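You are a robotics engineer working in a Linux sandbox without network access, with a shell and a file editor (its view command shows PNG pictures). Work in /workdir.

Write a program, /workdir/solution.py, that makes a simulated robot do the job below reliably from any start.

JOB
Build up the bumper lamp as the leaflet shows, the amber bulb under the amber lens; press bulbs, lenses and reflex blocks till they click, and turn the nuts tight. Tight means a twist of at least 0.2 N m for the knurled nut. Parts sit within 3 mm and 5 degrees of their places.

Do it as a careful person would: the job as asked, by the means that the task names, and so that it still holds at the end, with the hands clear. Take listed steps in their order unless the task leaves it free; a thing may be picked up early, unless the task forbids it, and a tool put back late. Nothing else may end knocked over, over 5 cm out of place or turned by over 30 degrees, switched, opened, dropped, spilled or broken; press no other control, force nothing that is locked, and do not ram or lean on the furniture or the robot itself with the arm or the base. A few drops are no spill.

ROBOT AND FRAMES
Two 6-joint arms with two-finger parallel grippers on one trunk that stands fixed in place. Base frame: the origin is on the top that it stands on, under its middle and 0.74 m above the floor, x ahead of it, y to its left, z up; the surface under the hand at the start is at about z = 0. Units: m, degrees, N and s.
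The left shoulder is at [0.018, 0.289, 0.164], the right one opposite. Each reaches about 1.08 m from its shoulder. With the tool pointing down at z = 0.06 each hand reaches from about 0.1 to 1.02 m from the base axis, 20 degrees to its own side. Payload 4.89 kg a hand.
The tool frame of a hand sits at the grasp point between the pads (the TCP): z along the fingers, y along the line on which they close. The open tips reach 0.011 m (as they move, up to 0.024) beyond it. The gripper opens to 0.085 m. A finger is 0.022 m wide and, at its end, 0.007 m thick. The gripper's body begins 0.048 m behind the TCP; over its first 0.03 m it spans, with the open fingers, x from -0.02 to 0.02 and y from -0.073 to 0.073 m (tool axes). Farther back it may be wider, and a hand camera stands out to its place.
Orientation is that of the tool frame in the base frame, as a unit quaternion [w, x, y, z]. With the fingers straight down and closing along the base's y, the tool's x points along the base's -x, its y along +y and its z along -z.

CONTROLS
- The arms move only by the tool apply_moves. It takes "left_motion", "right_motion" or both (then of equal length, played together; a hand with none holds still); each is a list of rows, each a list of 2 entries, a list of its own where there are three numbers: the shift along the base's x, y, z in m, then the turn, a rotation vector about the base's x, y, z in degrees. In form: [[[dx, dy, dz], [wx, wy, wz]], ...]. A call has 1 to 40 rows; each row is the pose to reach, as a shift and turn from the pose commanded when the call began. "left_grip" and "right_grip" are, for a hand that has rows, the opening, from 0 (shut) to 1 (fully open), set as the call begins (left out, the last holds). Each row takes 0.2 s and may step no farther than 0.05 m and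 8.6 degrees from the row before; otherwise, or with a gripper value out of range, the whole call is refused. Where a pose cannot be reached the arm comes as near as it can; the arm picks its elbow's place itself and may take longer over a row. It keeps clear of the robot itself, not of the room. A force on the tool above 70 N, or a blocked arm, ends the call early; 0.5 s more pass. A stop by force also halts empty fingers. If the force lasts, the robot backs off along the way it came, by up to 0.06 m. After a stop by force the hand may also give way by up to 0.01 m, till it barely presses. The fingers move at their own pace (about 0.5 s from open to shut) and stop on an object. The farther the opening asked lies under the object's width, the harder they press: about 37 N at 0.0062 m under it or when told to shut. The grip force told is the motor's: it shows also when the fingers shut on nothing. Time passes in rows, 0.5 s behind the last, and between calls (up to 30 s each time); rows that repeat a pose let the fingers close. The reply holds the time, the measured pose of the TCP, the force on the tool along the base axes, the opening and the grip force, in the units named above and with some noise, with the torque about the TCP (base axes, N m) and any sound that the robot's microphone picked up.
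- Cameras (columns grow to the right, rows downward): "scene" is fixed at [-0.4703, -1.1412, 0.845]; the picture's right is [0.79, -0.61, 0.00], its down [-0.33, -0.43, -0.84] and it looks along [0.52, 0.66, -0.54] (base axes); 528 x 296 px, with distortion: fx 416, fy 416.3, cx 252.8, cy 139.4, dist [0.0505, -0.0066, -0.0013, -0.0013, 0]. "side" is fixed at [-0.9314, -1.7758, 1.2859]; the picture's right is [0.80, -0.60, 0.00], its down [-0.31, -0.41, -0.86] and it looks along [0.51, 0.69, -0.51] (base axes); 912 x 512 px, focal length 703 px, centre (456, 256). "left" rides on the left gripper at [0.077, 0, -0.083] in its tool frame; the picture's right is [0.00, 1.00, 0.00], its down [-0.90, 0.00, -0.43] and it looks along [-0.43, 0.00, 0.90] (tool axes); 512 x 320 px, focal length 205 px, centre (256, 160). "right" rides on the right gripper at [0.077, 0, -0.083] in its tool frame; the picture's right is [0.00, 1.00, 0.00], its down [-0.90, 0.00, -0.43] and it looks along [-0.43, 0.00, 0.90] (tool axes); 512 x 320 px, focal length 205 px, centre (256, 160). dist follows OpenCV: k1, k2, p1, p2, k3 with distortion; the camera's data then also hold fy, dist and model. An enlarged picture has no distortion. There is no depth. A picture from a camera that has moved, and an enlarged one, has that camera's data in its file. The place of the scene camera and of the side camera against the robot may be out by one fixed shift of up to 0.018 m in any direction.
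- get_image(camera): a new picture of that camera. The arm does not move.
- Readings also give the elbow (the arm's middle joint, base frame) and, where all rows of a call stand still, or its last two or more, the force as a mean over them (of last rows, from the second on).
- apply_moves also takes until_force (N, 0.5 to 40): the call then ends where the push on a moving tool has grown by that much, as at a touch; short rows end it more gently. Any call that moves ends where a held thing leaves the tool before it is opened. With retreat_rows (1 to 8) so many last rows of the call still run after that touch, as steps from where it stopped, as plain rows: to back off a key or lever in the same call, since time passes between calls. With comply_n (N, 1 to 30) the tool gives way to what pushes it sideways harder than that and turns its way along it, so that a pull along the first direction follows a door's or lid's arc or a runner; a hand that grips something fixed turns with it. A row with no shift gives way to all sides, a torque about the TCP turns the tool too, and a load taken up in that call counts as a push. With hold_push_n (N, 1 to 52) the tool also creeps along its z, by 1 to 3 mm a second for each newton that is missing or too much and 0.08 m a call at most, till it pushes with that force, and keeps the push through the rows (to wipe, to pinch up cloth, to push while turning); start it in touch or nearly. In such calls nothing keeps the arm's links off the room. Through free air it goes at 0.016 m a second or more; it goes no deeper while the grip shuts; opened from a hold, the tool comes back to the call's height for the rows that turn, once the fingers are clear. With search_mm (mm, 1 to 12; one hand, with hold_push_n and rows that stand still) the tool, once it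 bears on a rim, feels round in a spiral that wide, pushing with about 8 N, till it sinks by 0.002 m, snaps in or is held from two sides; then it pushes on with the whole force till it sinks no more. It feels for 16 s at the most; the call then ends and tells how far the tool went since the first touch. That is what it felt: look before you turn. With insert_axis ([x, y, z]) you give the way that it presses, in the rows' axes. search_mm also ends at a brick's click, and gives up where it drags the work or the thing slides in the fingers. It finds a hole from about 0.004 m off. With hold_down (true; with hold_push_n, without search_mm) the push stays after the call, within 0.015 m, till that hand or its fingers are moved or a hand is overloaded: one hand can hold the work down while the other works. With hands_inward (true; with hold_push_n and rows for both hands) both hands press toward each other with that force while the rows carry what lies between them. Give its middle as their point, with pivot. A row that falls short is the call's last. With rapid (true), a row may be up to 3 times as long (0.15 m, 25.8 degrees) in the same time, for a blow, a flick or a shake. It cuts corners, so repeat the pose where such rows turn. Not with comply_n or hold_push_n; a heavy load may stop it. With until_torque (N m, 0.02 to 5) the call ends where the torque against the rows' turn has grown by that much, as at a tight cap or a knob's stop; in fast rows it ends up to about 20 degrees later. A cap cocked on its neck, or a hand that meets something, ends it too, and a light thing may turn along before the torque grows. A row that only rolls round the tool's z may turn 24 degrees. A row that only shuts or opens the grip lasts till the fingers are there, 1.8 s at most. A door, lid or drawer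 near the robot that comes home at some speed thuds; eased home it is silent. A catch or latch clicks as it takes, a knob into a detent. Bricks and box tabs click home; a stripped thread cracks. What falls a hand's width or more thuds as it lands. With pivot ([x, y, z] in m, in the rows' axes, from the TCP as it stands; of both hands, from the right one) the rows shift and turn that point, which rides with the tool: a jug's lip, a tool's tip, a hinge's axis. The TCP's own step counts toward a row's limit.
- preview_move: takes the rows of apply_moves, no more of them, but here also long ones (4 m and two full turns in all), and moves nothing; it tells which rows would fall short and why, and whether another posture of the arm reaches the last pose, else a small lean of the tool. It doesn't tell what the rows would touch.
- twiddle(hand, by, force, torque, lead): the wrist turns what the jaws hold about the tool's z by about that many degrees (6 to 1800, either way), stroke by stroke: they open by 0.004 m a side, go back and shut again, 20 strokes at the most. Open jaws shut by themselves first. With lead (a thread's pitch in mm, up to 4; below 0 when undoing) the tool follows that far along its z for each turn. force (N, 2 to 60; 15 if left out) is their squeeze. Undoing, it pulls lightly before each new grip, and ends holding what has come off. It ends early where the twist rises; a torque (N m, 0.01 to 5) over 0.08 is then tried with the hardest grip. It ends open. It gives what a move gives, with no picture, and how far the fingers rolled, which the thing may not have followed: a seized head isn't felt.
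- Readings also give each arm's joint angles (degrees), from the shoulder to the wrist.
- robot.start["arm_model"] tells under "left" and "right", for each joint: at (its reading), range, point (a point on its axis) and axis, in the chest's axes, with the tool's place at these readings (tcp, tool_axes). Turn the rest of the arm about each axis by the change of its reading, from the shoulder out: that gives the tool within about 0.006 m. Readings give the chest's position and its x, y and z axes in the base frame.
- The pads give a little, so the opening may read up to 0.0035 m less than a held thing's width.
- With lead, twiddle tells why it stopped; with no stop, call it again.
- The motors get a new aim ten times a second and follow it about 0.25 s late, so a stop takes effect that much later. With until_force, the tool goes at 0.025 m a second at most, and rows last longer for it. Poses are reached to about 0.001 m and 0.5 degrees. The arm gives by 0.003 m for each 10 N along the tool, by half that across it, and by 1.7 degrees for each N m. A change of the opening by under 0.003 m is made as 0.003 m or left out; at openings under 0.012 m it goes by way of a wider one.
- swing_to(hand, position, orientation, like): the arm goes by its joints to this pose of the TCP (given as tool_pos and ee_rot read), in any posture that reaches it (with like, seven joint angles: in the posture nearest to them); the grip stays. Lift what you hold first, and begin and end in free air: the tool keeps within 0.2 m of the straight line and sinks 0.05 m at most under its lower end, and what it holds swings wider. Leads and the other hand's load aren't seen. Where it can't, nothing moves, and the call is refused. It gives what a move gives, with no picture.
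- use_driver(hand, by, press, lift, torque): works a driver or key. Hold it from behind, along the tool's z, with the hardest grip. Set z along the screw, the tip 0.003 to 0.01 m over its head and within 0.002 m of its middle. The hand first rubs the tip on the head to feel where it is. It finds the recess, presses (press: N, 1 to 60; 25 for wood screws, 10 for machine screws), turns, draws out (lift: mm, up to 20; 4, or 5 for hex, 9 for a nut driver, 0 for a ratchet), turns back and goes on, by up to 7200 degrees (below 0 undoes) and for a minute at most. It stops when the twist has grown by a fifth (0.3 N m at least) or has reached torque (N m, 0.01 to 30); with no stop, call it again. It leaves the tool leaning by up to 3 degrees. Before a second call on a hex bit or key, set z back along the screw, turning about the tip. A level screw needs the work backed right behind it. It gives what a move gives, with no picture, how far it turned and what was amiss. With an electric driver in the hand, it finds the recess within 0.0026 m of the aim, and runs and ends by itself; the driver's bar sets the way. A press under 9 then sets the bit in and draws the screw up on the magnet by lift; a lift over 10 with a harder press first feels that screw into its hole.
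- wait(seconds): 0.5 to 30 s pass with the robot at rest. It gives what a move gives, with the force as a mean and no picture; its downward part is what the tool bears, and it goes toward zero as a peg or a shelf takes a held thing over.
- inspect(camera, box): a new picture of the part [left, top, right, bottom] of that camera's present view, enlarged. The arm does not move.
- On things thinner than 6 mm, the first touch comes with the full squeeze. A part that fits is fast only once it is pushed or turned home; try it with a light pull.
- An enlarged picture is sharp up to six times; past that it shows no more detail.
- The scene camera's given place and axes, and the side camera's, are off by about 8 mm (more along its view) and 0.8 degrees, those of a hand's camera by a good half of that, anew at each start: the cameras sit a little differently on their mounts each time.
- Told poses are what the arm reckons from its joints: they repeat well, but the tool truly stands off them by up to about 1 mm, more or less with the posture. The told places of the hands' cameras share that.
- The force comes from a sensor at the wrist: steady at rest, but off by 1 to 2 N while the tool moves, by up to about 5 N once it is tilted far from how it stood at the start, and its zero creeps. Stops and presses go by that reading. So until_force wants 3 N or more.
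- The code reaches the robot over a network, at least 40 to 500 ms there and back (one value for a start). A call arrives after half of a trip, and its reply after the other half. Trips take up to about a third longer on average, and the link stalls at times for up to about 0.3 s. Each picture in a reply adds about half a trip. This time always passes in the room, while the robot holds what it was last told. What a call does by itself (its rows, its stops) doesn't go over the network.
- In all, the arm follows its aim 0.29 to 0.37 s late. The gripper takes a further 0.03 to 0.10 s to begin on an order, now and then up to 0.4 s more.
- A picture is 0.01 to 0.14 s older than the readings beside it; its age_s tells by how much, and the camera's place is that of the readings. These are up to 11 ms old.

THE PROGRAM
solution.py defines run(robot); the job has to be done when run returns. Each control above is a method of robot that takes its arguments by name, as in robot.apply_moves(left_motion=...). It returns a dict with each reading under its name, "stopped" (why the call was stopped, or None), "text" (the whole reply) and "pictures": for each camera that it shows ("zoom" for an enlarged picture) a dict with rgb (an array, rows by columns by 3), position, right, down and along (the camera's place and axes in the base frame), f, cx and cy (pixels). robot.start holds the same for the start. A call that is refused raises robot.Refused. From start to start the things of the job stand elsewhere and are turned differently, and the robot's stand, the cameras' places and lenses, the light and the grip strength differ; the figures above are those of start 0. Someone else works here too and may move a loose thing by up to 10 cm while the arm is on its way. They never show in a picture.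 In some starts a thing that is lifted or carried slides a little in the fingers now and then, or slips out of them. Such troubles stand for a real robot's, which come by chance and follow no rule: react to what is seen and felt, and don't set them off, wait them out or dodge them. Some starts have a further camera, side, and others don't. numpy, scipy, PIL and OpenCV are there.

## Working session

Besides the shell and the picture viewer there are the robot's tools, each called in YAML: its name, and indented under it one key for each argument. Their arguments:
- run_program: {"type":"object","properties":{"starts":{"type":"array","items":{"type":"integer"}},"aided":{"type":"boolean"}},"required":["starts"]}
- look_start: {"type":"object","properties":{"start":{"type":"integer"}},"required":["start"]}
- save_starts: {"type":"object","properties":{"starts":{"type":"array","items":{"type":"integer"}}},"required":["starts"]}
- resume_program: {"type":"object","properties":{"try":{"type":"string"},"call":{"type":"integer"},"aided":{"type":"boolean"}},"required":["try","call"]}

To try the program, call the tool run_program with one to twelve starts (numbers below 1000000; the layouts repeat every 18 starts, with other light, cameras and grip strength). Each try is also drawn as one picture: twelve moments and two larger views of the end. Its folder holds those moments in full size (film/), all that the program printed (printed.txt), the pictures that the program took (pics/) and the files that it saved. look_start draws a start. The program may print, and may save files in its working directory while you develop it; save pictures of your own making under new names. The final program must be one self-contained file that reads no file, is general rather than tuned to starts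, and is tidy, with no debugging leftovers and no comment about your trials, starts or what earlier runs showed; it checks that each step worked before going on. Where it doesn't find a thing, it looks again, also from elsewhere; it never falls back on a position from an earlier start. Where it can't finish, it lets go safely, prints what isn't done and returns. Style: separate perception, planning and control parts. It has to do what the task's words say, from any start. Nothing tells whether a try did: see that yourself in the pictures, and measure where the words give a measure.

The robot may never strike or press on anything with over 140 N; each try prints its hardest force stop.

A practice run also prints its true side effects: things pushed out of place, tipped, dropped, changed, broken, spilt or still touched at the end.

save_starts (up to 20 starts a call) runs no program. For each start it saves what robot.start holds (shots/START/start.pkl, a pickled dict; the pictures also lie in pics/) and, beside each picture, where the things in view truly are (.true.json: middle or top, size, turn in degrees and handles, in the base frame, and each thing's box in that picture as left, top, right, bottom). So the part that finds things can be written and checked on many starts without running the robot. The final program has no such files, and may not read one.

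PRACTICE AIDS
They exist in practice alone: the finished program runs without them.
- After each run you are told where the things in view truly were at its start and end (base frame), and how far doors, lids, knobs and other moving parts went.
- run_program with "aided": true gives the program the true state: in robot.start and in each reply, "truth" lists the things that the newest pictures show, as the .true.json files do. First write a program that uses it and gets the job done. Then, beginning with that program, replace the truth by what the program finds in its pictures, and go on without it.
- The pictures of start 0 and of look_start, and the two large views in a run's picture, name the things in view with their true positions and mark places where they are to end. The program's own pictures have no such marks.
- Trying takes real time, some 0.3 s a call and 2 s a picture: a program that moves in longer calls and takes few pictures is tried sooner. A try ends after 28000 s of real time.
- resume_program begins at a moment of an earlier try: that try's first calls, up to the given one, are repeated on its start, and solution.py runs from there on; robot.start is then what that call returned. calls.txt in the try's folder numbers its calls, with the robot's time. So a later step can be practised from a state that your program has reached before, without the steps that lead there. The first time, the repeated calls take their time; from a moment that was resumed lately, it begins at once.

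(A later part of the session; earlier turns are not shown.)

```bash
cd /workdir && cat src/30_find.py src/50_world.py
```

```text
# ======================================================================================
# Perception: finding things
# ======================================================================================

MAP_CELL = 0.004
MAP_POINTS = np.stack(np.meshgrid(np.arange(-0.12, 0.8, MAP_CELL), np.arange(-1.1, 1.1, MAP_CELL), 0.0,
                                  indexing="ij"), axis=-1)[:, :, 0]
ON_BENCH = [0.004, 0.004, 0.001, 0.3, 0.3, 5]


def best_fit(fits):
    return max(fits, key=lambda fit: fit.score * min(1, 2 * fit.seen))


class Survey:
    """Wide pictures of the bench, from which large things are found and small ones are spotted."""

    def __init__(self, pictures, bench):
        self.pictures, self.on_bench = pictures, box_distance(MAP_POINTS, bench) < 0
        self.open = [picture.open_pixels() for picture in pictures]
        self.bench = [picture.open_pixels(bench) for picture in pictures]
        self.colours = [picture.colours(mask) for picture, mask in zip(pictures, self.bench)]

    def colour_map(self, colour, height, masks, known, margin):
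        """For each cell of the map: the share of the pictures that show that colour there."""
        votes, weights = np.zeros((2,) + MAP_POINTS.shape[:2], np.float32)
        points = MAP_POINTS + height * Z
        for picture, mask, colours in zip(self.pictures, masks, self.colours):
            pixels, free = picture.project(points), mask & ~picture.covered(known, margin)
            weight = (picture.eye[2] / np.linalg.norm(points - picture.eye, axis=-1)) ** 4
            votes += weight * look_up((colours[colour] & free).astype(np.float32), pixels)
            weights += weight * look_up(free.astype(np.float32), pixels)
        return votes / (weights + 0.01)

    def likely_poses(self, kind, known, count=3):
        """Where the kind's footprint best matches its colour on the map."""
        rest = kind.rests[0]
        votes = self.colour_map(kind.colour, (rest[2, 3] + kind.half[2]) / 2, self.open, known, 0.002) * self.on_bench
        reach = int(np.hypot(*kind.half[:2]) / MAP_CELL) + 6
        matches = []
        for yaw in kind.yaws:
            inside = np.zeros((2 * reach + 1,) * 2, np.uint8)
            for at, half in Thing(kind, turn(Z, yaw)).boxes():
                outline = carry(at, corners(half))[:, 1::-1] / MAP_CELL + reach
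                cv2.fillConvexPoly(inside, cv2.convexHull(outline.round().astype(np.int32)), 1)
            around = cv2.dilate(inside, np.ones((9, 9), np.uint8)) - inside
            match = cv2.filter2D(votes, -1, inside / inside.sum() - 0.7 * around / around.sum(),
                                 borderType=cv2.BORDER_CONSTANT)
            cell = np.unravel_index(np.argmax(match), match.shape)
            matches.append((match[cell], shift(MAP_POINTS[cell]) @ turn(Z, yaw) @ rest))
        return [at for match, at in sorted(matches, key=lambda m: -m[0])[:count] if match > 0.15]

    def find(self, kind, known, freedom=ON_BENCH):
        """The best fit of a large thing, or None."""
        masks = [mask & ~picture.covered(known) for picture, mask in zip(self.pictures, self.open)]
        if kind is LEAFLET:
            poses = [shift(0.55, y, 0) @ turn(Z, yaw) for y in (-0.27, 0, 0.27) for yaw in range(-120, -59, 4)]
            starts = self._scan(kind, poses, level_grid(0.19, 0.012), masks, 3)
        else:
            starts = [self._scan(kind, [at], level_grid(0.02 + kind.half[2] / 3, 0.004), masks, 1)[0]
                      for at in self.likely_poses(kind, known)]
        fits = [fit_edges(kind.shape, at, self.showing(at), freedom, 8 * MM, known, looseness=3 * MM) for at in starts]
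        return best_fit(fits) if fits else None

    def showing(self, at):
        """The pictures that are nearest to a pose."""
        return sorted(self.pictures, key=lambda p: angle_between(at[:3, 3] - p.eye, p.pose[:3, 2] - Z))[:4]

    def _scan(self, kind, poses, shifts, masks, keep):
        chosen = self.showing(poses[len(poses) // 2])
        return scan_edges(kind.shape, poses, shifts, chosen, [masks[self.pictures.index(p)] for p in chosen], keep)

    def spots(self, known):
        """Places where something small and not yet known lies, the clearest first."""
        votes = ndimage.grey_opening(self.colour_map("odd", 0.012, self.bench, known, 0.004), 3)
        votes = cv2.GaussianBlur(votes, (0, 0), 2)
        peaks = (votes == ndimage.maximum_filter(votes, 9)) & (votes > 0.12)
        return list(MAP_POINTS[peaks][np.argsort(-votes[peaks])] + 0.012 * Z)


def camera_fix(pictures, housing):
    """How a camera truly sits on its mount, and the housing's pose, from pictures of the housing."""
    def expected(picture, guess):
        return picture.pose @ inverse(picture.told @ from_step(guess[:6])) @ nudge(housing, guess[6:])

    def misses(guess):
        seen = [np.linalg.solve(np.linalg.cholesky(fit.spread + posture), step_between(expected(p, guess), fit.pose))
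                for p, fit in zip(pictures, fits) if fit.score > 0.35]
        return np.concatenate(seen + [guess / prior])

    posture = np.diag(np.square([0.25 * MM] * 3 + [0.06] * 3))
    prior = np.array([0.006] * 3 + [1] * 3 + [0.02, 0.02, 0.002, 0.2, 0.2, 3])
    poses = [housing @ turn(Z, yaw) for yaw in (-1.5, 0, 1.5)]
    starts = [scan_edges(HOUSING.shape, poses, level_grid(0.02, 0.0015), [p], [p.open_pixels()], count=200)[0]
              for p in pictures]
    guess = np.zeros(12)
    for reach in (3 * MM, 1 * MM):
        fits = [fit_edges(HOUSING.shape, at, [p], [0.005] * 3 + [1] * 3, reach) for at, p in zip(starts, pictures)]
        guess = least_squares(misses, guess, x_scale=prior, loss="soft_l1").x
        starts = [expected(picture, guess) for picture in pictures]
    agreeing = [fit.score > 0.35 and gap_between(fit.pose, at)[0] < 1.5 * MM for fit, at in zip(fits, starts)]
    return from_step(guess[:6]), nudge(housing, guess[6:]), sum(agreeing)


def colour_share(thing, picture, mask, others=()):
    """How much of the thing's inner part the picture shows in a mask's colour."""
    points = carry(thing.pose, np.random.default_rng(0).uniform(-0.65, 0.65, (150, 3)) * thing.kind.half)
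    points = points[picture.shows(points, others)]
    return float(np.mean(look_up(mask.astype(np.float32), picture.project(points)))) if len(points) else 0.0


def laid_flat(kind, at):
    """A pose with its lean taken out, as if the part lay alone on the bench at the origin."""
    up = at[2, :3]
    if kind in BULBS or (kind is NUT and abs(up[2]) < 0.7):
        side, height = unit(up * [1, 1, 0] + 1e-6 * X), kind.half[0]
    else:
        side = np.eye(3)[np.argmax(np.abs(up))] * np.sign(up)
        height = np.abs(side) @ kind.half
    level = Rotation.align_vectors([Z], [at[:3, :3] @ side])[0].as_matrix()
    return pose(level @ at[:3, :3], height * Z)


def settled_fit(kind, start, pictures, others):
    """Fits a part that lies at rest: flat on the bench if the pictures agree with that, else leaning."""
    def flat_fit(at):
        rest = laid_flat(kind, at)
        place = pictures[-1].on_level(pictures[-1].project(at[:3, 3]), rest[2, 3]) * [1, 1, 0]
        frame = np.c_[unit(np.cross(rest[:3, 2], Z)), rest[:3, 2], Z] if kind in BULBS else np.eye(3)
        freedom = [0.004, 0.004, 0.0005, 0.3, 8 if kind in BULBS else 0.3, 8]
        return fit_edges(kind.shape, shift(place) @ rest, pictures, freedom, 3 * MM, others, frame)

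    def free_fit(at):
        return fit_edges(kind.shape, at, pictures, [0.002, 0.002, 0.002, 8, 8, 5], 3 * MM, others)

    flat = flat_fit(start)
    if flat.score > 0.9:
        return flat
    free = free_fit(flat.pose)
    if gap_between(start, laid_flat(kind, start))[1] > 1 or start[2, 3] > flat.pose[2, 3] + 0.002:
        free = best_fit([free, free_fit(start)])
    if free.score > flat.score + 0.05:
        flat = best_fit([flat, flat_fit(free.pose)])
    return free if free.score > flat.score + (0.05 if kind in BULBS else 0.2) else flat


def recognise(picture, spot, kinds, known, bench):
    """What an enlarged picture shows near a spot: (likeness, thing, fit) for each likely kind, the best first."""
    free = picture.open_pixels() & ~picture.covered(known)
    colours = picture.colours(free & picture.open_pixels(bench))
    scale, found = picture.scale(spot), []
    near = np.linalg.norm(picture.pixels() - picture.project(spot), axis=-1) < 0.045 * scale
    for kind in kinds:
        mask = colours[kind.colour] & free
        least = np.prod(np.sort(kind.half)[:2]) * scale ** 2
        if np.sum(mask & near) < least:
            continue
        dense = cv2.GaussianBlur(cv2.resize(mask.astype(np.float32), None, fx=0.25, fy=0.25), (0, 0),
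                                 0.25 * np.mean(kind.half) * scale) * near[::4, ::4]
        pixel = 4 * np.array(np.unravel_index(np.argmax(dense), dense.shape)[::-1]) + 1.5
        poses = [shift(picture.on_level(pixel, rest[2, 3]) * [1, 1, 0]) @ turn(Z, yaw) @ rest
                 for rest in kind.rests for yaw in kind.yaws]
        starts = scan_edges(kind.shape, poses, level_grid(0.014, 0.002), [picture], [free], keep=4, count=70)
        fit = best_fit([settled_fit(kind, at, [picture], known) for at in starts])
        thing = Thing(kind, fit.pose)
        share = colour_share(thing, picture, mask, known)
        found.append((fit.score * min(1, 2 * fit.seen) * min(1, share / 0.4), thing, fit))
    return sorted(found, key=lambda f: -f[0])


def held_fit(kind, expected, picture):
    """Fits a part between the pads, where it may have slid and turned."""
    axes, slack = picture.tool[:3, :3], 4 if kind in BULBS else 1
    freedom = [0.003, 0.0007, 0.003, slack, 5, slack]
    poses = [nudge(expected, np.r_[0, 0, 0, angle * axes[:, 1]]) for angle in range(-20, 21, 4)]
    shifts = level_grid(0.0105, 0.0015)[:, [0, 2, 1]] @ axes.T
    starts = [expected] + scan_edges(kind.shape, poses, shifts, [picture], [picture.open_pixels(level=None)], keep=2)
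    return best_fit([fit_edges(kind.shape, at, [picture], freedom, 2 * MM, frame=axes) for at in starts])


def face_points(thing, end, stride=0.0002):
    """A grid on the middle of a part's top (end 1) or bottom (end -1); its rows run the longer way."""
    half = thing.kind.half
    x, y = np.meshgrid(*(np.arange(-0.65 * h, 0.65 * h, stride) for h in half[:2]))
    grid = np.stack([x, y, np.full_like(x, end * half[2])], axis=-1)
    return carry(thing.pose, grid if half[0] > half[1] else grid.transpose(1, 0, 2))


def ripple(picture, thing, end):
    """How strongly a face shows the ribs of a lens's top or the prisms of a reflex block's top."""
    stride = 0.0002
    shade = np.log(look_up(picture.smooth, picture.project(face_points(thing, end, stride))).mean(axis=2) + 5)
    profile = shade.mean(axis=0)
    profile = (profile - ndimage.gaussian_filter1d(profile, 12)) * np.hanning(len(profile))
    turns = np.arange(len(profile)) * stride / (thing.kind.pattern * np.array([[0.97], [1], [1.03]]))
    return float(np.abs(np.exp(2j * np.pi * turns) @ profile).max() * 4 / len(profile))


class World:
    """What is known of the work station."""

    def __init__(self):
        self.things = []
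        self.housing = None
        self.unexplored = [(shift(0.62, 0, 0.135), np.array([0.24, 1.2, 0.135])),
                           (shift(0.3, 0, 0), np.array([0.5, 1.2, 0.06]))]

    def bench(self):
        """The bench top as a box; the housing is bolted to its middle."""
        if self.housing is None:
            return shift(0.3, 0, 0), np.array([0.32, 0.55, 0.1])
        return self.housing.pose @ shift(0, -0.075, 0), np.array([0.79, 0.385, 0.1])

    def boxes(self, without=()):
        """Everything to keep clear of: the wall, the tall stock along it and the things."""
        wall = shift(0.66, 0, 0) @ turn(Z, 90) if self.housing is None else self.housing.pose @ shift(0, -0.46, 0)
        fixed = [(wall @ shift(0, -0.1, 0), np.array([1.2, 0.1, 0.62])), (wall, np.array([1.2, 0.082, 0.21]))]
        return fixed + self.unexplored + [box for thing in self.others(*without) for box in thing.boxes()]

    def others(self, *things):
        return [thing for thing in self.things if thing not in things]

    def loose(self, kind):
        return [thing for thing in self.things if thing.kind is kind and not thing.fitted]

    def unfinished(self):
        return [kind for kind in KIT if self.loose(kind) or kind in self.missing()]

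    def add(self, thing):
        """Notes a part that was found. If there is one too many of its kind, the nearest one has moved."""
        if thing.kind not in self.missing():
            self.things.remove(min(self.loose(thing.kind), key=lambda old: np.linalg.norm(old.at - thing.at)))
        self.things.append(thing)

    def missing(self):
        return [kind for kind, count in KIT.items() if sum(thing.kind is kind for thing in self.things) < count]


def viewpoint(point, distance, yaw, pitch):
    """The tool pose whose camera sees a point from that far, looking along yaw and pitch from straight down."""
    tool = tool_at([0, 0, 0], yaw, 17.5 - pitch)
    camera = tool @ CAMERA_MOUNT @ turn(X, 8)
    return shift(point - distance * camera[:3, 2] - camera[:3, 3]) @ tool
```

```bash
cd /workdir && cat src/55_grasp.py src/60_control.py
```

```text
# ======================================================================================
# Planning: grasps, and setting a part down on the way to take it anew
# ======================================================================================

FINGER_PLAY, HOVER = 0.006, 0.05
SLANTS = [quarter + slant for quarter in (0, 90, 180, 270) for slant in (0, 20, 35, 40, 45, 50, 55, 70)]


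@dataclass(eq=False)
class Grasp:
    """The tool's pose in the part's frame, the width between the pads, and how poor the hold is."""
    tool: np.ndarray
    width: float
    cost: float = 0.0

    @property
    def from_top(self):
        return self.tool[2, 2] < -0.96


@dataclass(eq=False)
class Seat:
    """A place in the housing, x along it in millimetres, and the kind of part that goes there."""
    kind: Kind
    x: float

    def poses(self, housing):
        """The part's poses when it is home; they differ by the part's symmetry."""
        home = housing @ shift(self.x * MM, 0, FITTINGS[self.kind].height * MM)
        return [home @ turn(Z, yaw) for yaw in range(0, 360, 30 if self.kind is NUT else 180)]

    def goals(self, housing):
        """Where the hand may let go of the part, each pose with its cost."""
        return [(raised(home, short * MM), 0.3 * k) for home in self.poses(housing)
                for k, short in enumerate(FITTINGS[self.kind].let_go)]


@dataclass
class Leg:
    """One carry: an arm takes the part by a grasp to a place, which is its seat or a spot on the bench."""
    arm: "Arm"
    grasp: Grasp
    place: np.ndarray
    final: bool
    cost: float


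def both_ways(tips, approach, closing, width, cost=0.0):
    """The two grasps that bring the fingertips' middle to a point."""
    return [Grasp(pose(np.c_[np.cross(y, approach), y, approach], tips - fingertip(width) * approach), width, cost)
            for y in (closing, -closing)]


def bulb_grasps(thing):
    """By the glass, with the pads upright as the bulb lies and the fingers leaning towards its dome."""
    up = thing.pose[2, :3] * [1, 1, 0]
    up = unit(up) if np.linalg.norm(up) > 0.3 else X
    grasps = []
    for slant in (-55, -45, -35, -20, 0, 20, 35, 40, 45, 50, 55, 60, 70, 90):
        sin, cos = np.sin(np.radians(slant)), np.cos(np.radians(slant))
        tips = np.clip(PAD_HALF_WIDTH * abs(sin) - 0.0082, -0.006, 0.001) * up
        grasps += both_ways(tips + (0.0075 - 0.003 * sin) * Z, -sin * Z - cos * up, np.cross(Z, up), 0.02)
        grasps += both_ways(tips, sin * np.cross(Z, up) - cos * up, Z, 0.042, 5)
    return grasps


def nut_grasps(thing):
    up = thing.pose[2, :3] * [1, 1, 0]
    grasps = []
    for across in [unit(up)] if np.linalg.norm(up) > 0.5 else ring(1, 0, 12):
        for slant in (0, 20, 40, 45, 50, 90):
            sin, cos = np.sin(np.radians(slant)), np.cos(np.radians(slant))
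            tips = (PAD_HALF_WIDTH * sin - 0.004) * cos * Z
            grasps += both_ways(tips, sin * -across - cos * Z, np.cross(Z, across), 0.0255, slant / 40)
    return grasps


def bezel_grasps():
    """Across the frame or else by one rail; so far from the middle that the camera sees the window's end."""
    across = [both_ways(np.array([x, 0, -0.003]), -Z, Y, 0.058, (x / 0.04) ** 2) for x in (0.035, 0.06, 0.09)]
    rails = [both_ways(np.array([0.035, y, -0.003]), -Z, Y, 0.0065, 3) for y in (-0.0257, 0.0257)]
    outward = [grasp for pair in across + rails for grasp in pair if grasp.tool[0, 0] > 0]
    return outward + [Grasp(turn(Z, 180) @ grasp.tool, grasp.width, grasp.cost) for grasp in outward]


def grasps_for(thing):
    kind = thing.kind
    if kind in BULBS:
        return bulb_grasps(thing)
    if kind is NUT:
        return nut_grasps(thing)
    if kind is BEZEL:
        return bezel_grasps()
    grasps = []
    for closing, width in zip(np.eye(3), 2 * kind.half):
        for slant in SLANTS:
            approach = turn(closing, slant)[:3, :3] @ np.roll(closing, 1)
            grasps += both_ways(np.zeros(3), approach, closing, width, 0.3 * bool(slant % 90))
    if kind is REFLECTOR:
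        grasps += both_ways(-0.0015 * Z, -Z, Y, 0.035, -0.3)
    if kind is BLOCK:
        grasps += [grasp for x in (-0.005, 0.005) for grasp in both_ways(x * X + 0.001 * Z, -Z, Y, 0.0432)]
    return grasps


def load_balls(kind, grasp):
    """Balls in the tool frame that make up a held part."""
    radius, points = 0.003, []
    for at, half in kind.boxes:
        ticks = [np.linspace(radius - h, h - radius, int(2 * h / 0.02) + 2) for h in half]
        points.append(carry(inverse(grasp.tool) @ at, list(itertools.product(*ticks))))
    return np.pad(np.concatenate(points), ((0, 0), (0, 1)), constant_values=radius)


def low_camera(tools):
    """The cost of taking a part with the camera on the hand's low side, from where it judges poorly."""
    return 3 * np.clip(-tools[..., 2, 0], 0, 1)


class Planner:
    """Finds the cheapest chains of carries that bring a part to its seat."""

    EXTRA_CARRY, DEAR_CARRY = 8.0, 14.0

    def __init__(self, rig):
        self.rig, self.world = rig, rig.world

    def costs(self, thing, places, grasps, least=0.004):
        """How awkward each (arm, place, grasp) is; infinite where it cannot be done."""
        tools = np.array(places)[:, None] @ [grasp.tool for grasp in grasps]
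        widths = np.array([grasp.width for grasp in grasps])
        lean = np.degrees(np.arccos(np.clip(-tools[..., 2, 2], -1, 1)))
        usable = (lean < 62) & (np.abs(tools[..., 2, 1]) < 0.3)
        costs = np.tile(np.where(usable, (lean / 45) ** 2 + [grasp.cost for grasp in grasps], np.inf), (2, 1, 1))
        for arm, table in zip(self.rig.arms, costs):
            space = self.rig.space(arm, [thing])
            for width, height in itertools.product(np.unique(widths), (0.003, HOVER)):
                balls = hand_balls(width + 2 * FINGER_PLAY)
                balls[balls[:, 3] > 0.005, 3] += 0.003
                chosen = np.isfinite(table) & (widths == width)
                things, robot = space.room(shift(height * Z) @ tools[chosen], balls)
                table[chosen] += np.where((things > 0) & (robot > least),
                                          20 * np.exp(-things / 0.002) + 4 * np.exp(-robot / 0.005), np.inf)
            table += 1.5 * np.linalg.norm(tools[..., :2, 3] - arm.chain.base[:2], axis=-1) ** 2
        return costs

    def spots(self, thing, count):
        """Roomy places on the bench: towards the housing, between the arms, and beside the part."""
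        grid = MAP_POINTS[::5, ::5].reshape(-1, 3) + 0.005 * Z
        grid = grid[box_distance(grid, self.world.bench()) < -0.06]
        room = np.min([box_distance(grid, box) for box in self.world.boxes([thing])], axis=0)
        room -= np.hypot(*thing.kind.half[:2])
        feet = np.min([np.linalg.norm(grid[:, :2] - arm.chain.base[:2], axis=1) for arm in self.rig.arms], axis=0)
        feet = np.minimum(feet, np.linalg.norm(grid[:, :2], axis=1) + 0.1)
        merit = np.where(room > 0.015, 8 * np.minimum(room, 0.07) + 3 * np.minimum(feet, 0.3), -np.inf)
        housing, between = self.world.housing.at, np.array([0.3, 0, 0])
        spots = []
        for anchor in ((thing.at + housing) / 2, between, thing.at, between, housing)[:count]:
            if np.isfinite(merit.max()):
                spots.append(grid[np.argmax(merit - 1.5 * np.linalg.norm(grid - anchor, axis=1))] * [1, 1, 0])
                merit[np.linalg.norm(grid - spots[-1], axis=1) < 0.1] = -np.inf
        return spots

    def stops(self, thing, count):
        """Poses in which the part can be left on the bench."""
        kind, rests = thing.kind, [laid_flat(thing.kind, thing.pose)]
        if kind not in BULBS and rests[0][2, 2] < 0.9:
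            rests.append(shift(kind.half[2] * Z))
            if rests[0][2, 2] < -0.9:
                rests += [rest @ turn(Z, flip) for rest in kind.rests[1:3] for flip in (0, 180)]
        return [shift(spot) @ turn(Z, yaw) @ rest
                for spot in self.spots(thing, count) for rest in rests for yaw in range(0, 360, 30)]

    def fits_there(self, arm, thing, place, grasp):
        return np.isfinite(self.costs(thing, [place], [grasp])[self.rig.arms.index(arm)]).all()

    def top_touches(self, thing, grasps):
        """(arm, tool pose) for those of the grasps that can be had on a part in its seat, the best first."""
        costs = self.costs(thing, [thing.pose], grasps)[:, 0]
        costs += [[2.0 * (arm is not self.rig.working)] for arm in self.rig.arms]
        return [(self.rig.arms[a], thing.pose @ grasps[g].tool)
                for a, g in sorted(zip(*np.nonzero(np.isfinite(costs))), key=lambda index: costs[index])]

    def legs(self, thing, seat, held=None):
        """First carries towards the seat, the best first. held is the arm and the grasp that hold the part."""
        seats = seat.goals(self.world.housing.pose)
        grasps = grasps_for(thing) + ([held[1]] if held else [])
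        tools = np.array([grasp.tool for grasp in grasps])
        places, extra = map(list, zip(*seats))
        seating = self.costs(thing, places, grasps) + np.array(extra)[:, None]
        seating[..., [not (grasp.from_top or thing.kind in BULBS) for grasp in grasps]] = np.inf
        if held:
            first = np.full((2, 1, len(grasps)), np.inf)
            first[self.rig.arms.index(held[0]), 0, -1] = 0
        else:
            first = self.costs(thing, [thing.pose], grasps, -0.025) + low_camera(thing.pose @ tools)
        onward = seating
        for count, enough in ((2, self.DEAR_CARRY), (5, np.inf)):
            if (first + onward).min() < enough or not (stops := self.stops(thing, count)):
                break
            there = self.costs(thing, stops, grasps)
            taking = there + low_camera(np.array(stops)[:, None] @ tools)
            leaving = there + np.linalg.norm(np.array(stops)[:, :3, 3] - thing.at, axis=1)[:, None] + self.EXTRA_CARRY
            places, onward = places[:len(seats)] + stops, seating
            for _ in range(3):
                rest = (taking + onward.min(axis=1, keepdims=True)).min(axis=(0, 2))
                onward = np.concatenate([seating, leaving + rest[:, None]], axis=1)
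        best, totals = onward.argmin(axis=1), (first + onward).min(axis=1)
        legs = [Leg(self.rig.arms[a], grasps[g], places[best[a, g]], best[a, g] < len(seats), totals[a, g])
                for a, g in zip(*np.nonzero(np.isfinite(totals)))]
        return sorted(legs, key=lambda leg: leg.cost)


# ======================================================================================
# Control
# ======================================================================================

ROW_STRIDE, ROW_SWING, ROWS_PER_CALL = 0.045, 8.0, 40
WAITING_JOINTS = np.array([-150.0, -10, 108, 98, 90, 0])


class Arm:
    """One arm with its gripper and camera."""

    def __init__(self, robot, hand, readings):
        self.robot, self.hand, self.readings = robot, hand, readings
        self.chain = Chain(robot.start["arm_model"][hand], robot.start["chest position"])
        self.aim = self.tool
        self.grip, self.heard, self.housing = self.opening, "", None
        self.camera_fix, self.focal = np.eye(4), robot.start["pictures"][hand]["f"]
        self.side = self.chain.mirror[1]
        self.waiting_pose = self.chain.tool(WAITING_JOINTS)[0]

    def mirrored(self, x, y, z, yaw, lean):
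        """A pose given for the left arm, as this arm takes it."""
        return tool_at([x, self.side * y, z], self.side * yaw, lean)

    @property
    def tool(self):
        w, x, y, z = self.readings[self.hand + "_ee_rot"]
        return pose(Rotation.from_quat([x, y, z, w]).as_matrix(), self.readings[self.hand + "_tool_pos"])

    @property
    def joints(self):
        return np.delete(np.array(self.readings[self.hand + "_joint angles"], float), 2)

    @property
    def opening(self):
        return self.readings[self.hand + "_opening"]

    @property
    def force(self):
        return np.array(self.readings[self.hand + "_force"])

    def read(self, reply):
        self.readings.update(reply)
        self.heard += str(reply.get("heard", ""))
        return reply

    def rows(self, poses):
        steps = np.array([step_between(self.aim, p) for p in poses])
        for k in range(1, len(steps)):
            angle = np.linalg.norm(steps[k, 3:])
            if angle > 90 and steps[k, 3:] @ steps[k - 1, 3:] < 0:
                steps[k, 3:] *= 1 - 360 / angle
        return [[step[:3].tolist(), step[3:].tolist()] for step in steps]

    def play(self, poses, grip=None, **options):
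        """Runs one call through the poses. The aim is what the next call's rows start from."""
        if grip is not None:
            self.grip = grip
            options[self.hand + "_grip"] = float(np.clip(grip / FULL_OPENING, 0, 1))
        reply = self.read(self.robot.apply_moves(**{self.hand + "_motion": self.rows(poses)}, **options))
        if "hold_push_n" in options or "comply_n" in options:
            self.aim = self.tool
        elif reply["stopped"]:
            way = [p for a, b in zip([self.aim] + poses, poses) for p in line_of_poses(a, b, 0.0002, 0.5)]
            self.aim = min(way, key=lambda p: np.dot(gap_between(p, self.tool), [1, 0.0005]))
        else:
            self.aim = poses[-1]
        return reply

    def follow(self, poses, grip=None):
        """Moves through free air."""
        while poses:
            count = 1
            while count < min(len(poses), ROWS_PER_CALL) and gap_between(self.aim, poses[count])[1] < 160:
                count += 1
            reply = self.play(poses[:count], grip)
            poses, grip = poses[count:], None
            if reply["stopped"]:
                raise Trouble(f"the {self.hand} arm was stopped: {reply['stopped']}")
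            lag = step_between(self.aim, self.tool)
            if np.linalg.norm(lag[:3]) > 0.006 or np.linalg.norm(lag[3:]) > 3:
                self.aim = self.tool
                raise Trouble(f"the {self.hand} arm fell short by {np.linalg.norm(lag[:3]):.3f} m")
            self.aim = nudge(self.aim, 0.3 * lag)

    def go(self, target, grip=None, stride=ROW_STRIDE):
        self.follow(line_of_poses(self.aim, target, stride, ROW_SWING), grip)

    def aim_for(self, target):
        """The aim that takes the tool to the target, allowing for how it stands off its aim now."""
        return nudge(self.aim, step_between(self.tool, target))

    def feel(self, target, force, stride):
        """Moves straight to the target, but stops where the push has grown by force. Tells whether it touched."""
        poses = line_of_poses(self.aim, self.aim_for(target), stride, 2)
        return any(self.play(poses[k:k + ROWS_PER_CALL], until_force=force)["stopped"]
                   for k in range(0, len(poses), ROWS_PER_CALL))

        self.play([self.aim], opening)

    def rise(self, height, grip=None):
        self.go(raised(self.aim, height), grip)

    def along(self, way):
        """Tool poses, one a row, that take the arm through the listed joint angles."""
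        fine = np.concatenate([np.linspace(a, b, int(np.max(np.abs(b - a)) / 0.5) + 2)[1:]
                               for a, b in zip(way, way[1:])])
        tools, ends = self.chain.tool(fine), {tuple(joints) for joints in way}
        poses, last, last_joints = [], self.aim, way[0]
        for k, tool in enumerate(tools[:-1]):
            far, angle = gap_between(last, tools[k + 1])
            if (far > ROW_STRIDE or angle > ROW_SWING or tuple(fine[k]) in ends
                    or np.max(np.abs(fine[k + 1] - last_joints)) > 10):
                poses.append(tool)
                last, last_joints = tool, fine[k]
        return poses + [tools[-1]]

    def in_reach(self, poses):
        picked = np.unique(np.linspace(0, len(poses) - 1, ROWS_PER_CALL).round().astype(int))
        rows = self.rows(poses)
        reply = self.robot.preview_move(**{self.hand + "_motion": [rows[k] for k in picked]})
        return "fall short" not in reply["text"]
```

```bash
cd /workdir && cat src/65_rig.py src/70_scout.py; cat tmp/showk.py tmp/rep.py build.py
```

```text
class Rig:
    """Both arms and the ways to move and look with them. One arm works while the other waits aside."""

    def __init__(self, robot, world):
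        self.robot, self.world, self.readings = robot, world, dict(robot.start)
        self.arms = [Arm(robot, hand, self.readings) for hand in HANDS]
        self.working = None

    def other(self, arm):
        return self.arms[1 - self.arms.index(arm)]

    def space(self, arm, without=(), planned=True):
        """The arm's free space: with the other arm where it is, or where it is planned to wait."""
        other = self.other(arm)
        joints = other.chain.joints(other.waiting_pose)[0] if planned else other.joints
        return Space(arm.chain, other.chain, joints, self.world.boxes(without))

    def drive(self, arm, target, grip=None, load=np.zeros((0, 4)), without=(), onward=()):
        """Takes the tool to a pose by a free way. Near the robot itself, that and the onward poses are previewed."""
        balls = np.r_[hand_balls(arm.opening), hand_balls(arm.opening if grip is None else grip), load]
        space, goal = self.space(arm, without, False), arm.chain.joints(target)[0]
        way = None if np.isnan(goal[0]) else space.route(arm.joints, goal, balls)
        if way is None:
            raise NoWay(f"no free way for the {arm.hand} arm")
        poses = arm.along(way)
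        if space.room([target, *onward], balls)[1].min() < 0.007 and not arm.in_reach(poses + list(onward)):
            raise NoWay(f"the {arm.hand} arm would meet the robot")
        arm.follow(poses, grip)

    def stand_aside(self, arm):
        if gap_between(arm.tool, arm.waiting_pose)[0] > 0.01:
            self.drive(arm, arm.waiting_pose)

    def travel(self, arm, target, **options):
        self.stand_aside(self.other(arm))
        self.working = arm
        self.drive(arm, target, **options)

    def rods(self, arm, joints, other_joints):
        other = self.other(arm)
        groups = [[part[0] if part.ndim == 3 else part for part in a.chain.rods(q)]
                  for a, q in ((arm, joints), (other, other_joints))]
        return [np.concatenate(part) for part in zip(*groups, hand_rods(other.chain.tool(other_joints)[0]), MAST_RODS)]

    def view(self, arm, tool):
        """What the arm's camera would see from a tool pose."""
        other = self.other(arm)
        rods = self.rods(arm, arm.chain.joints(tool)[0], other.chain.joints(other.waiting_pose)[0])
        return View(tool @ CAMERA_MOUNT @ arm.camera_fix, arm.focal, tool, arm.opening, rods)

    def viewpoints(self, arm, points, distance, directions, without=()):
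        """Those poses for (yaw, pitch) directions that the arm can take and that show the points."""
        tools = [viewpoint(np.mean(points, axis=0), distance, *direction) for direction in directions]
        things, robot = self.space(arm).room(tools, hand_balls(FULL_OPENING))
        for tool, fine in zip(tools, (things > 0.015) & (robot > 0.005)):
            if fine and self.view(arm, tool).shows(points, self.world.others(*without)).mean() > 0.85:
                yield tool

    def picture(self, arm, around=None):
        """A picture from the arm's camera; enlarged to the points, if any are given."""
        if around is None:
            data = self.robot.get_image(camera=arm.hand)["pictures"][arm.hand]
        else:
            view = View(arm.tool @ CAMERA_MOUNT @ arm.camera_fix, arm.focal, arm.tool, arm.opening, None)
            pixels = view.project(around).clip(0, WIDE_SIZE)
            low, high = pixels.min(axis=0), pixels.max(axis=0)
            size = WIDE_SIZE * np.clip(np.max((high - low) / WIDE_SIZE), 1 / 6, 0.99)
            low = np.clip((low + high - size) / 2, 0, WIDE_SIZE - size)
            box = np.r_[low, low + size].round().astype(int).tolist()
            data = self.robot.inspect(camera=arm.hand, box=box)["pictures"]["zoom"]
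        rods = self.rods(arm, arm.joints, self.other(arm).joints)
        return Picture(data, arm.camera_fix, arm.hand, arm.tool, arm.opening, rods)


SURVEY_POSES = (((0.36, 0.14, 0.34, 0, 30), (0.42, 0.16, 0.34, 0, -3), (0.42, 0.56, 0.34, 0, -3),
                 (0.36, 0.62, 0.34, 0, 30), (0.22, 0.82, 0.33, 70, 22)),
                ((0.3, -0.05, 0.34, -30, 28), (0.36, 0.36, 0.34, -20, 15), (0.36, 0.76, 0.33, -30, 20),
                 (0.08, 0.8, 0.3, 80, 25)))
HOUSING_VIEWS = ((0, 0), (0, 32), (55, 22), (-55, 22), (90, 35), (-90, 35), (0, -20), (30, 30), (-30, 30),
                 (120, 25), (-120, 25))
ALL_ROUND = [(yaw, pitch) for pitch in (22, 8, 35) for yaw in (0, 35, -35, 70, -70, 110, -110, 150, -150)]


PLAIN_FACE = 0.008


def views_unlike(sight):
    """The directions to look from, those that differ most from a line of sight first."""
    def likeness(direction):
        other = turn(Z, direction[0])[:3, :3] @ turn(Y, -direction[1])[:3, :3] @ -Z
        return angle_between(other, sight) < 25

    return sorted(ALL_ROUND, key=likeness)


class Scout:
    """Looks about with the hands' cameras and keeps the world up to date."""

    def __init__(self, rig):
        self.rig, self.world = rig, rig.world

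    def wide_pictures(self, poses):
        pictures = []
        for arm in sorted(self.rig.arms, key=lambda arm: -gap_between(arm.tool, arm.waiting_pose)[0]):
            for values in poses:
                try:
                    self.rig.travel(arm, arm.mirrored(*values))
                except Trouble:
                    continue
                pictures.append(self.rig.picture(arm))
        return pictures

    def explore(self):
        """Finds the housing and the leaflet, calibrates the cameras, then finds all the rest."""
        world, pictures = self.world, []
        for poses in SURVEY_POSES:
            pictures += self.wide_pictures(poses)
            survey = Survey(pictures, world.bench())
            fits = [survey.find(kind, []) for kind in (HOUSING, LEAFLET)]
            if all(fit and fit.score > 0.4 for fit in fits):
                break
        else:
            raise Trouble("the housing or the leaflet was not found")
        world.housing = Thing(HOUSING, fits[0].pose)
        world.things = [world.housing, Thing(LEAFLET, fits[1].pose)]
        world.unexplored = world.unexplored[1:] + [(world.housing.pose @ shift(0, -0.4, 0), np.array([1.2, 0.08, 0.11]))]
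        for arm in self.rig.arms[::-1]:
            self.calibrate(arm)
        for picture in pictures:
            picture.pose = picture.told @ self.rig.arms[HANDS.index(picture.hand)].camera_fix
        survey = Survey(pictures, world.bench())
        world.things = [world.housing]
        for kind in (LEAFLET, BEZEL) + PROPS:
            fit = survey.find(kind, world.things, [0.004, 0.004, 0.004, 2, 6, 5] if kind is BEZEL else ON_BENCH)
            note(kind.name, fit and (round(fit.score, 2), to_step(fit.pose)))
            if fit and fit.score > 0.3:
                world.things.append(Thing(kind, fit.pose))
        self.identify(survey)
        world.unexplored = []

    def calibrate(self, arm):
        housing, pictures = self.world.housing, []
        points = carry(housing.pose, rectangle(0.11, 0.045, 0.03))
        for tool in self.rig.viewpoints(arm, points, 0.24, HOUSING_VIEWS, [housing]):
            self.rig.travel(arm, tool)
            pictures.append(self.rig.picture(arm, carry(housing.pose, corners([0.125, 0.055, 0.015], 0.02 * Z))))
            if len(pictures) >= 6:
                fix, at, agreeing = camera_fix(pictures, housing.pose)
                note("calibration", arm.hand, to_step(fix), to_step(at), agreeing)
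                keep("calibration", pictures)
                if agreeing >= 5:
                    arm.camera_fix, arm.housing, housing.pose = fix, at, at
                    return
        raise Trouble(f"the {arm.hand} camera could not be calibrated")

    def go_and_see(self, points, distance, directions=ALL_ROUND, without=(), arms=None):
        """Takes a camera to where it shows the points. Returns its arm, or None if neither can."""
        middle = np.mean(points, axis=0)
        for arm in arms or sorted(self.rig.arms, key=lambda arm: np.linalg.norm(arm.tool[:2, 3] - middle[:2])):
            for tool in itertools.islice(self.rig.viewpoints(arm, points, distance, directions, without), 3):
                try:
                    self.rig.travel(arm, tool)
                    return arm
                except Trouble:
                    continue
        return None

    def identify(self, survey, centre=None):
        """Looks closely at the survey's spots, or at those round a centre, until no part is missing."""
        world, visited, arm = self.world, [], self.rig.working
        while world.missing():
            spots = [spot for spot in survey.spots(world.things)
                     if all(np.linalg.norm(spot - other) > 0.015 for other in visited)
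                     and (centre is None or np.linalg.norm(spot - centre) < 0.3)][:len(world.missing()) + 4]
            if not spots:
                return
            spot = next((spot for spot in spots if arm and self.sees_well(arm, spot)), None)
            if spot is None:
                spot = spots[0]
                arm = self.go_and_see(spot + ring(0.02, 0, 8), 0.32)
            visited.append(spot)
            found = arm and self.part_at(arm, spot)
            if found and (found[0] < 0.65 or found[2].seen < 0.8):
                sight = found[1].at - self.rig.view(arm, arm.tool).eye
                arm = self.go_and_see(found[1].corners(0.005), 0.25, views_unlike(sight))
                found = (arm and self.part_at(arm, found[1].at)) or found
            if found and found[0] > 0.4:
                world.add(found[1])

    def part_at(self, arm, spot):
        picture = self.rig.picture(arm, spot + corners([0.048, 0.048, 0.015]))
        found = recognise(picture, spot, self.world.unfinished(), self.world.things, self.world.bench())
        note("spot", spot, [(round(s, 2), t.kind.name, round(f.seen, 2)) for s, t, f in found])
        keep("spot", [picture], spot=spot, known=[(t.kind.name, t.pose) for t in self.world.things])
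        return found[0] if found and found[0][0] > 0.3 else None

    def sees_well(self, arm, spot):
        view = self.rig.view(arm, arm.tool)
        return (angle_between(view.eye - spot, Z) < 42
                and view.shows(spot + ring(0.04, 0.01, 8), self.world.things).mean() > 0.9)

    def find_again(self, thing):
        """Looks for a part that is not where it was thought to be: near there first, then everywhere."""
        world, pictures = self.world, []
        centre, sight = thing.at * [1, 1, 0], -Z
        world.things.remove(thing)
        for _ in range(3):
            arm = self.go_and_see(centre + ring(0.03, 0.02, 8), 0.36, views_unlike(sight) if pictures else ALL_ROUND)
            if arm:
                pictures.append(self.rig.picture(arm))
                keep("wide", pictures[-1:])
                sight = centre - pictures[-1].eye
                self.identify(Survey(pictures, world.bench()), centre)
            if not world.missing():
                return
        self.search_bench()

    def search_bench(self):
        pictures = []
        for poses in SURVEY_POSES:
            pictures += self.wide_pictures(poses)
            self.identify(Survey(pictures, self.world.bench()))
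            if not self.world.missing():
                return

    def find_top(self, thing):
        """Tells a part's top from its bottom by the pattern on it, and turns its pose to match."""
        views = []
        for end in (1, -1):
            facing = end * thing.pose[:3, 2]
            yaw = np.degrees(np.arctan2(-facing[1], -facing[0]))
            if facing[2] > -0.5:
                views.append((end, ALL_ROUND if facing[2] > 0.5 else
                              [(yaw + side, pitch) for side in (0, 25, -25, 45, -45) for pitch in (45, 35)]))
        for end, directions in views:
            arm = self.go_and_see(face_points(thing, end, 0.008).reshape(-1, 3), 0.2, directions, [thing])
            if arm is None:
                continue
            picture = self.rig.picture(arm, thing.corners(0.012))
            self.refit(thing, picture)
            strength = ripple(picture, thing, end)
            note("ripple", thing.kind.name, end, strength)
            keep("end", [picture], kind=thing.kind.name, at=thing.pose, e=end)
            if (strength > PLAIN_FACE) != (end > 0):
                thing.pose = thing.pose @ turn(Y, 180)
            thing.top_known = True
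            return

    def refit(self, thing, picture):
        """Takes the pose of a loose part from a new picture."""
        others = self.world.others(thing)
        fit = settled_fit(thing.kind, thing.pose, [picture], others)
        if fit.score < 0.65:
            poses = [nudge(thing.pose, np.r_[0, 0, 0, yaw * Z]) for yaw in range(-15, 16, 5)]
            starts = scan_edges(thing.kind.shape, poses, level_grid(0.01, 0.0015), [picture], [picture.open_pixels()], 2)
            fit = best_fit([fit] + [settled_fit(thing.kind, at, [picture], others) for at in starts])
        note("refit", thing.kind.name, fit.score, fit.seen, step_between(thing.pose, fit.pose))
        if fit.score < 0.5:
            raise Lost(thing, "is not where it was")
        thing.pose = fit.pose
from dev import *
K={k.name:k for k in list(KIT)+[BEZEL]}
run=sys.argv[1]; P=load(glob.glob('/workdir/runs/%s*/kept.pkl'%run)[0]); names=sys.argv[2].split(',') if len(sys.argv)>2 else None
P=[p for p in P if not names or names==['all'] or p.name in names]
if len(sys.argv)>3: P=P[int(sys.argv[3]):int(sys.argv[4])]
ims=[]
for p in P:
    items=[(K[p.extra['kind']].shape,p.extra['at'])] if 'kind' in p.extra else []
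    if p.name=='seat': items.append((HOUSING.shape,p.extra['housing']))
    ims.append(draw(p,items,gain=1.25,count=110,text='%s #%s'%(p.name,p.extra.get('call'))))
mont(ims,3 if len(ims)<10 else 4,scale=1 if len(ims)<10 else 0.9)
import sys,re,glob
t=open(glob.glob('/workdir/runs/%s*/replies.txt'%sys.argv[1])[0]).read()
lo,hi=int(sys.argv[2]),int(sys.argv[3])
for b in re.split(r'(?m)^(?=#\d+ )',t):
    if not b: continue
    n=int(b[1:].split()[0])
    if lo<=n<=hi:
        head,_,rest=b.partition('\n'); hand='left' if 'left' in head else 'right'
        keep=[x.strip() for x in rest.split(' | ') if not re.match(r'\s*(left_|right_|chest|(left|right) joints allow)',x) or re.match(r'\s*%s_(tool_pos|force|opening|ft_t)'%hand,x)]
        print(head,' '.join(keep).replace(hand+'_',''))
import sys,glob
# usage: build.py [extra files...]   (extra files are appended; they may redefine run)
src=sorted(glob.glob('/workdir/src/*.py'))
txt=''.join(open(f).read() for f in src)
open('/workdir/lib.py','w').write(txt)
if len(sys.argv)>1 and sys.argv[1]=='lib': sys.exit()
for f in sys.argv[1:]: txt+='\n\n'+open(f).read()
open('/workdir/solution.py','w').write(txt)
compile(txt,'solution.py','exec')
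```

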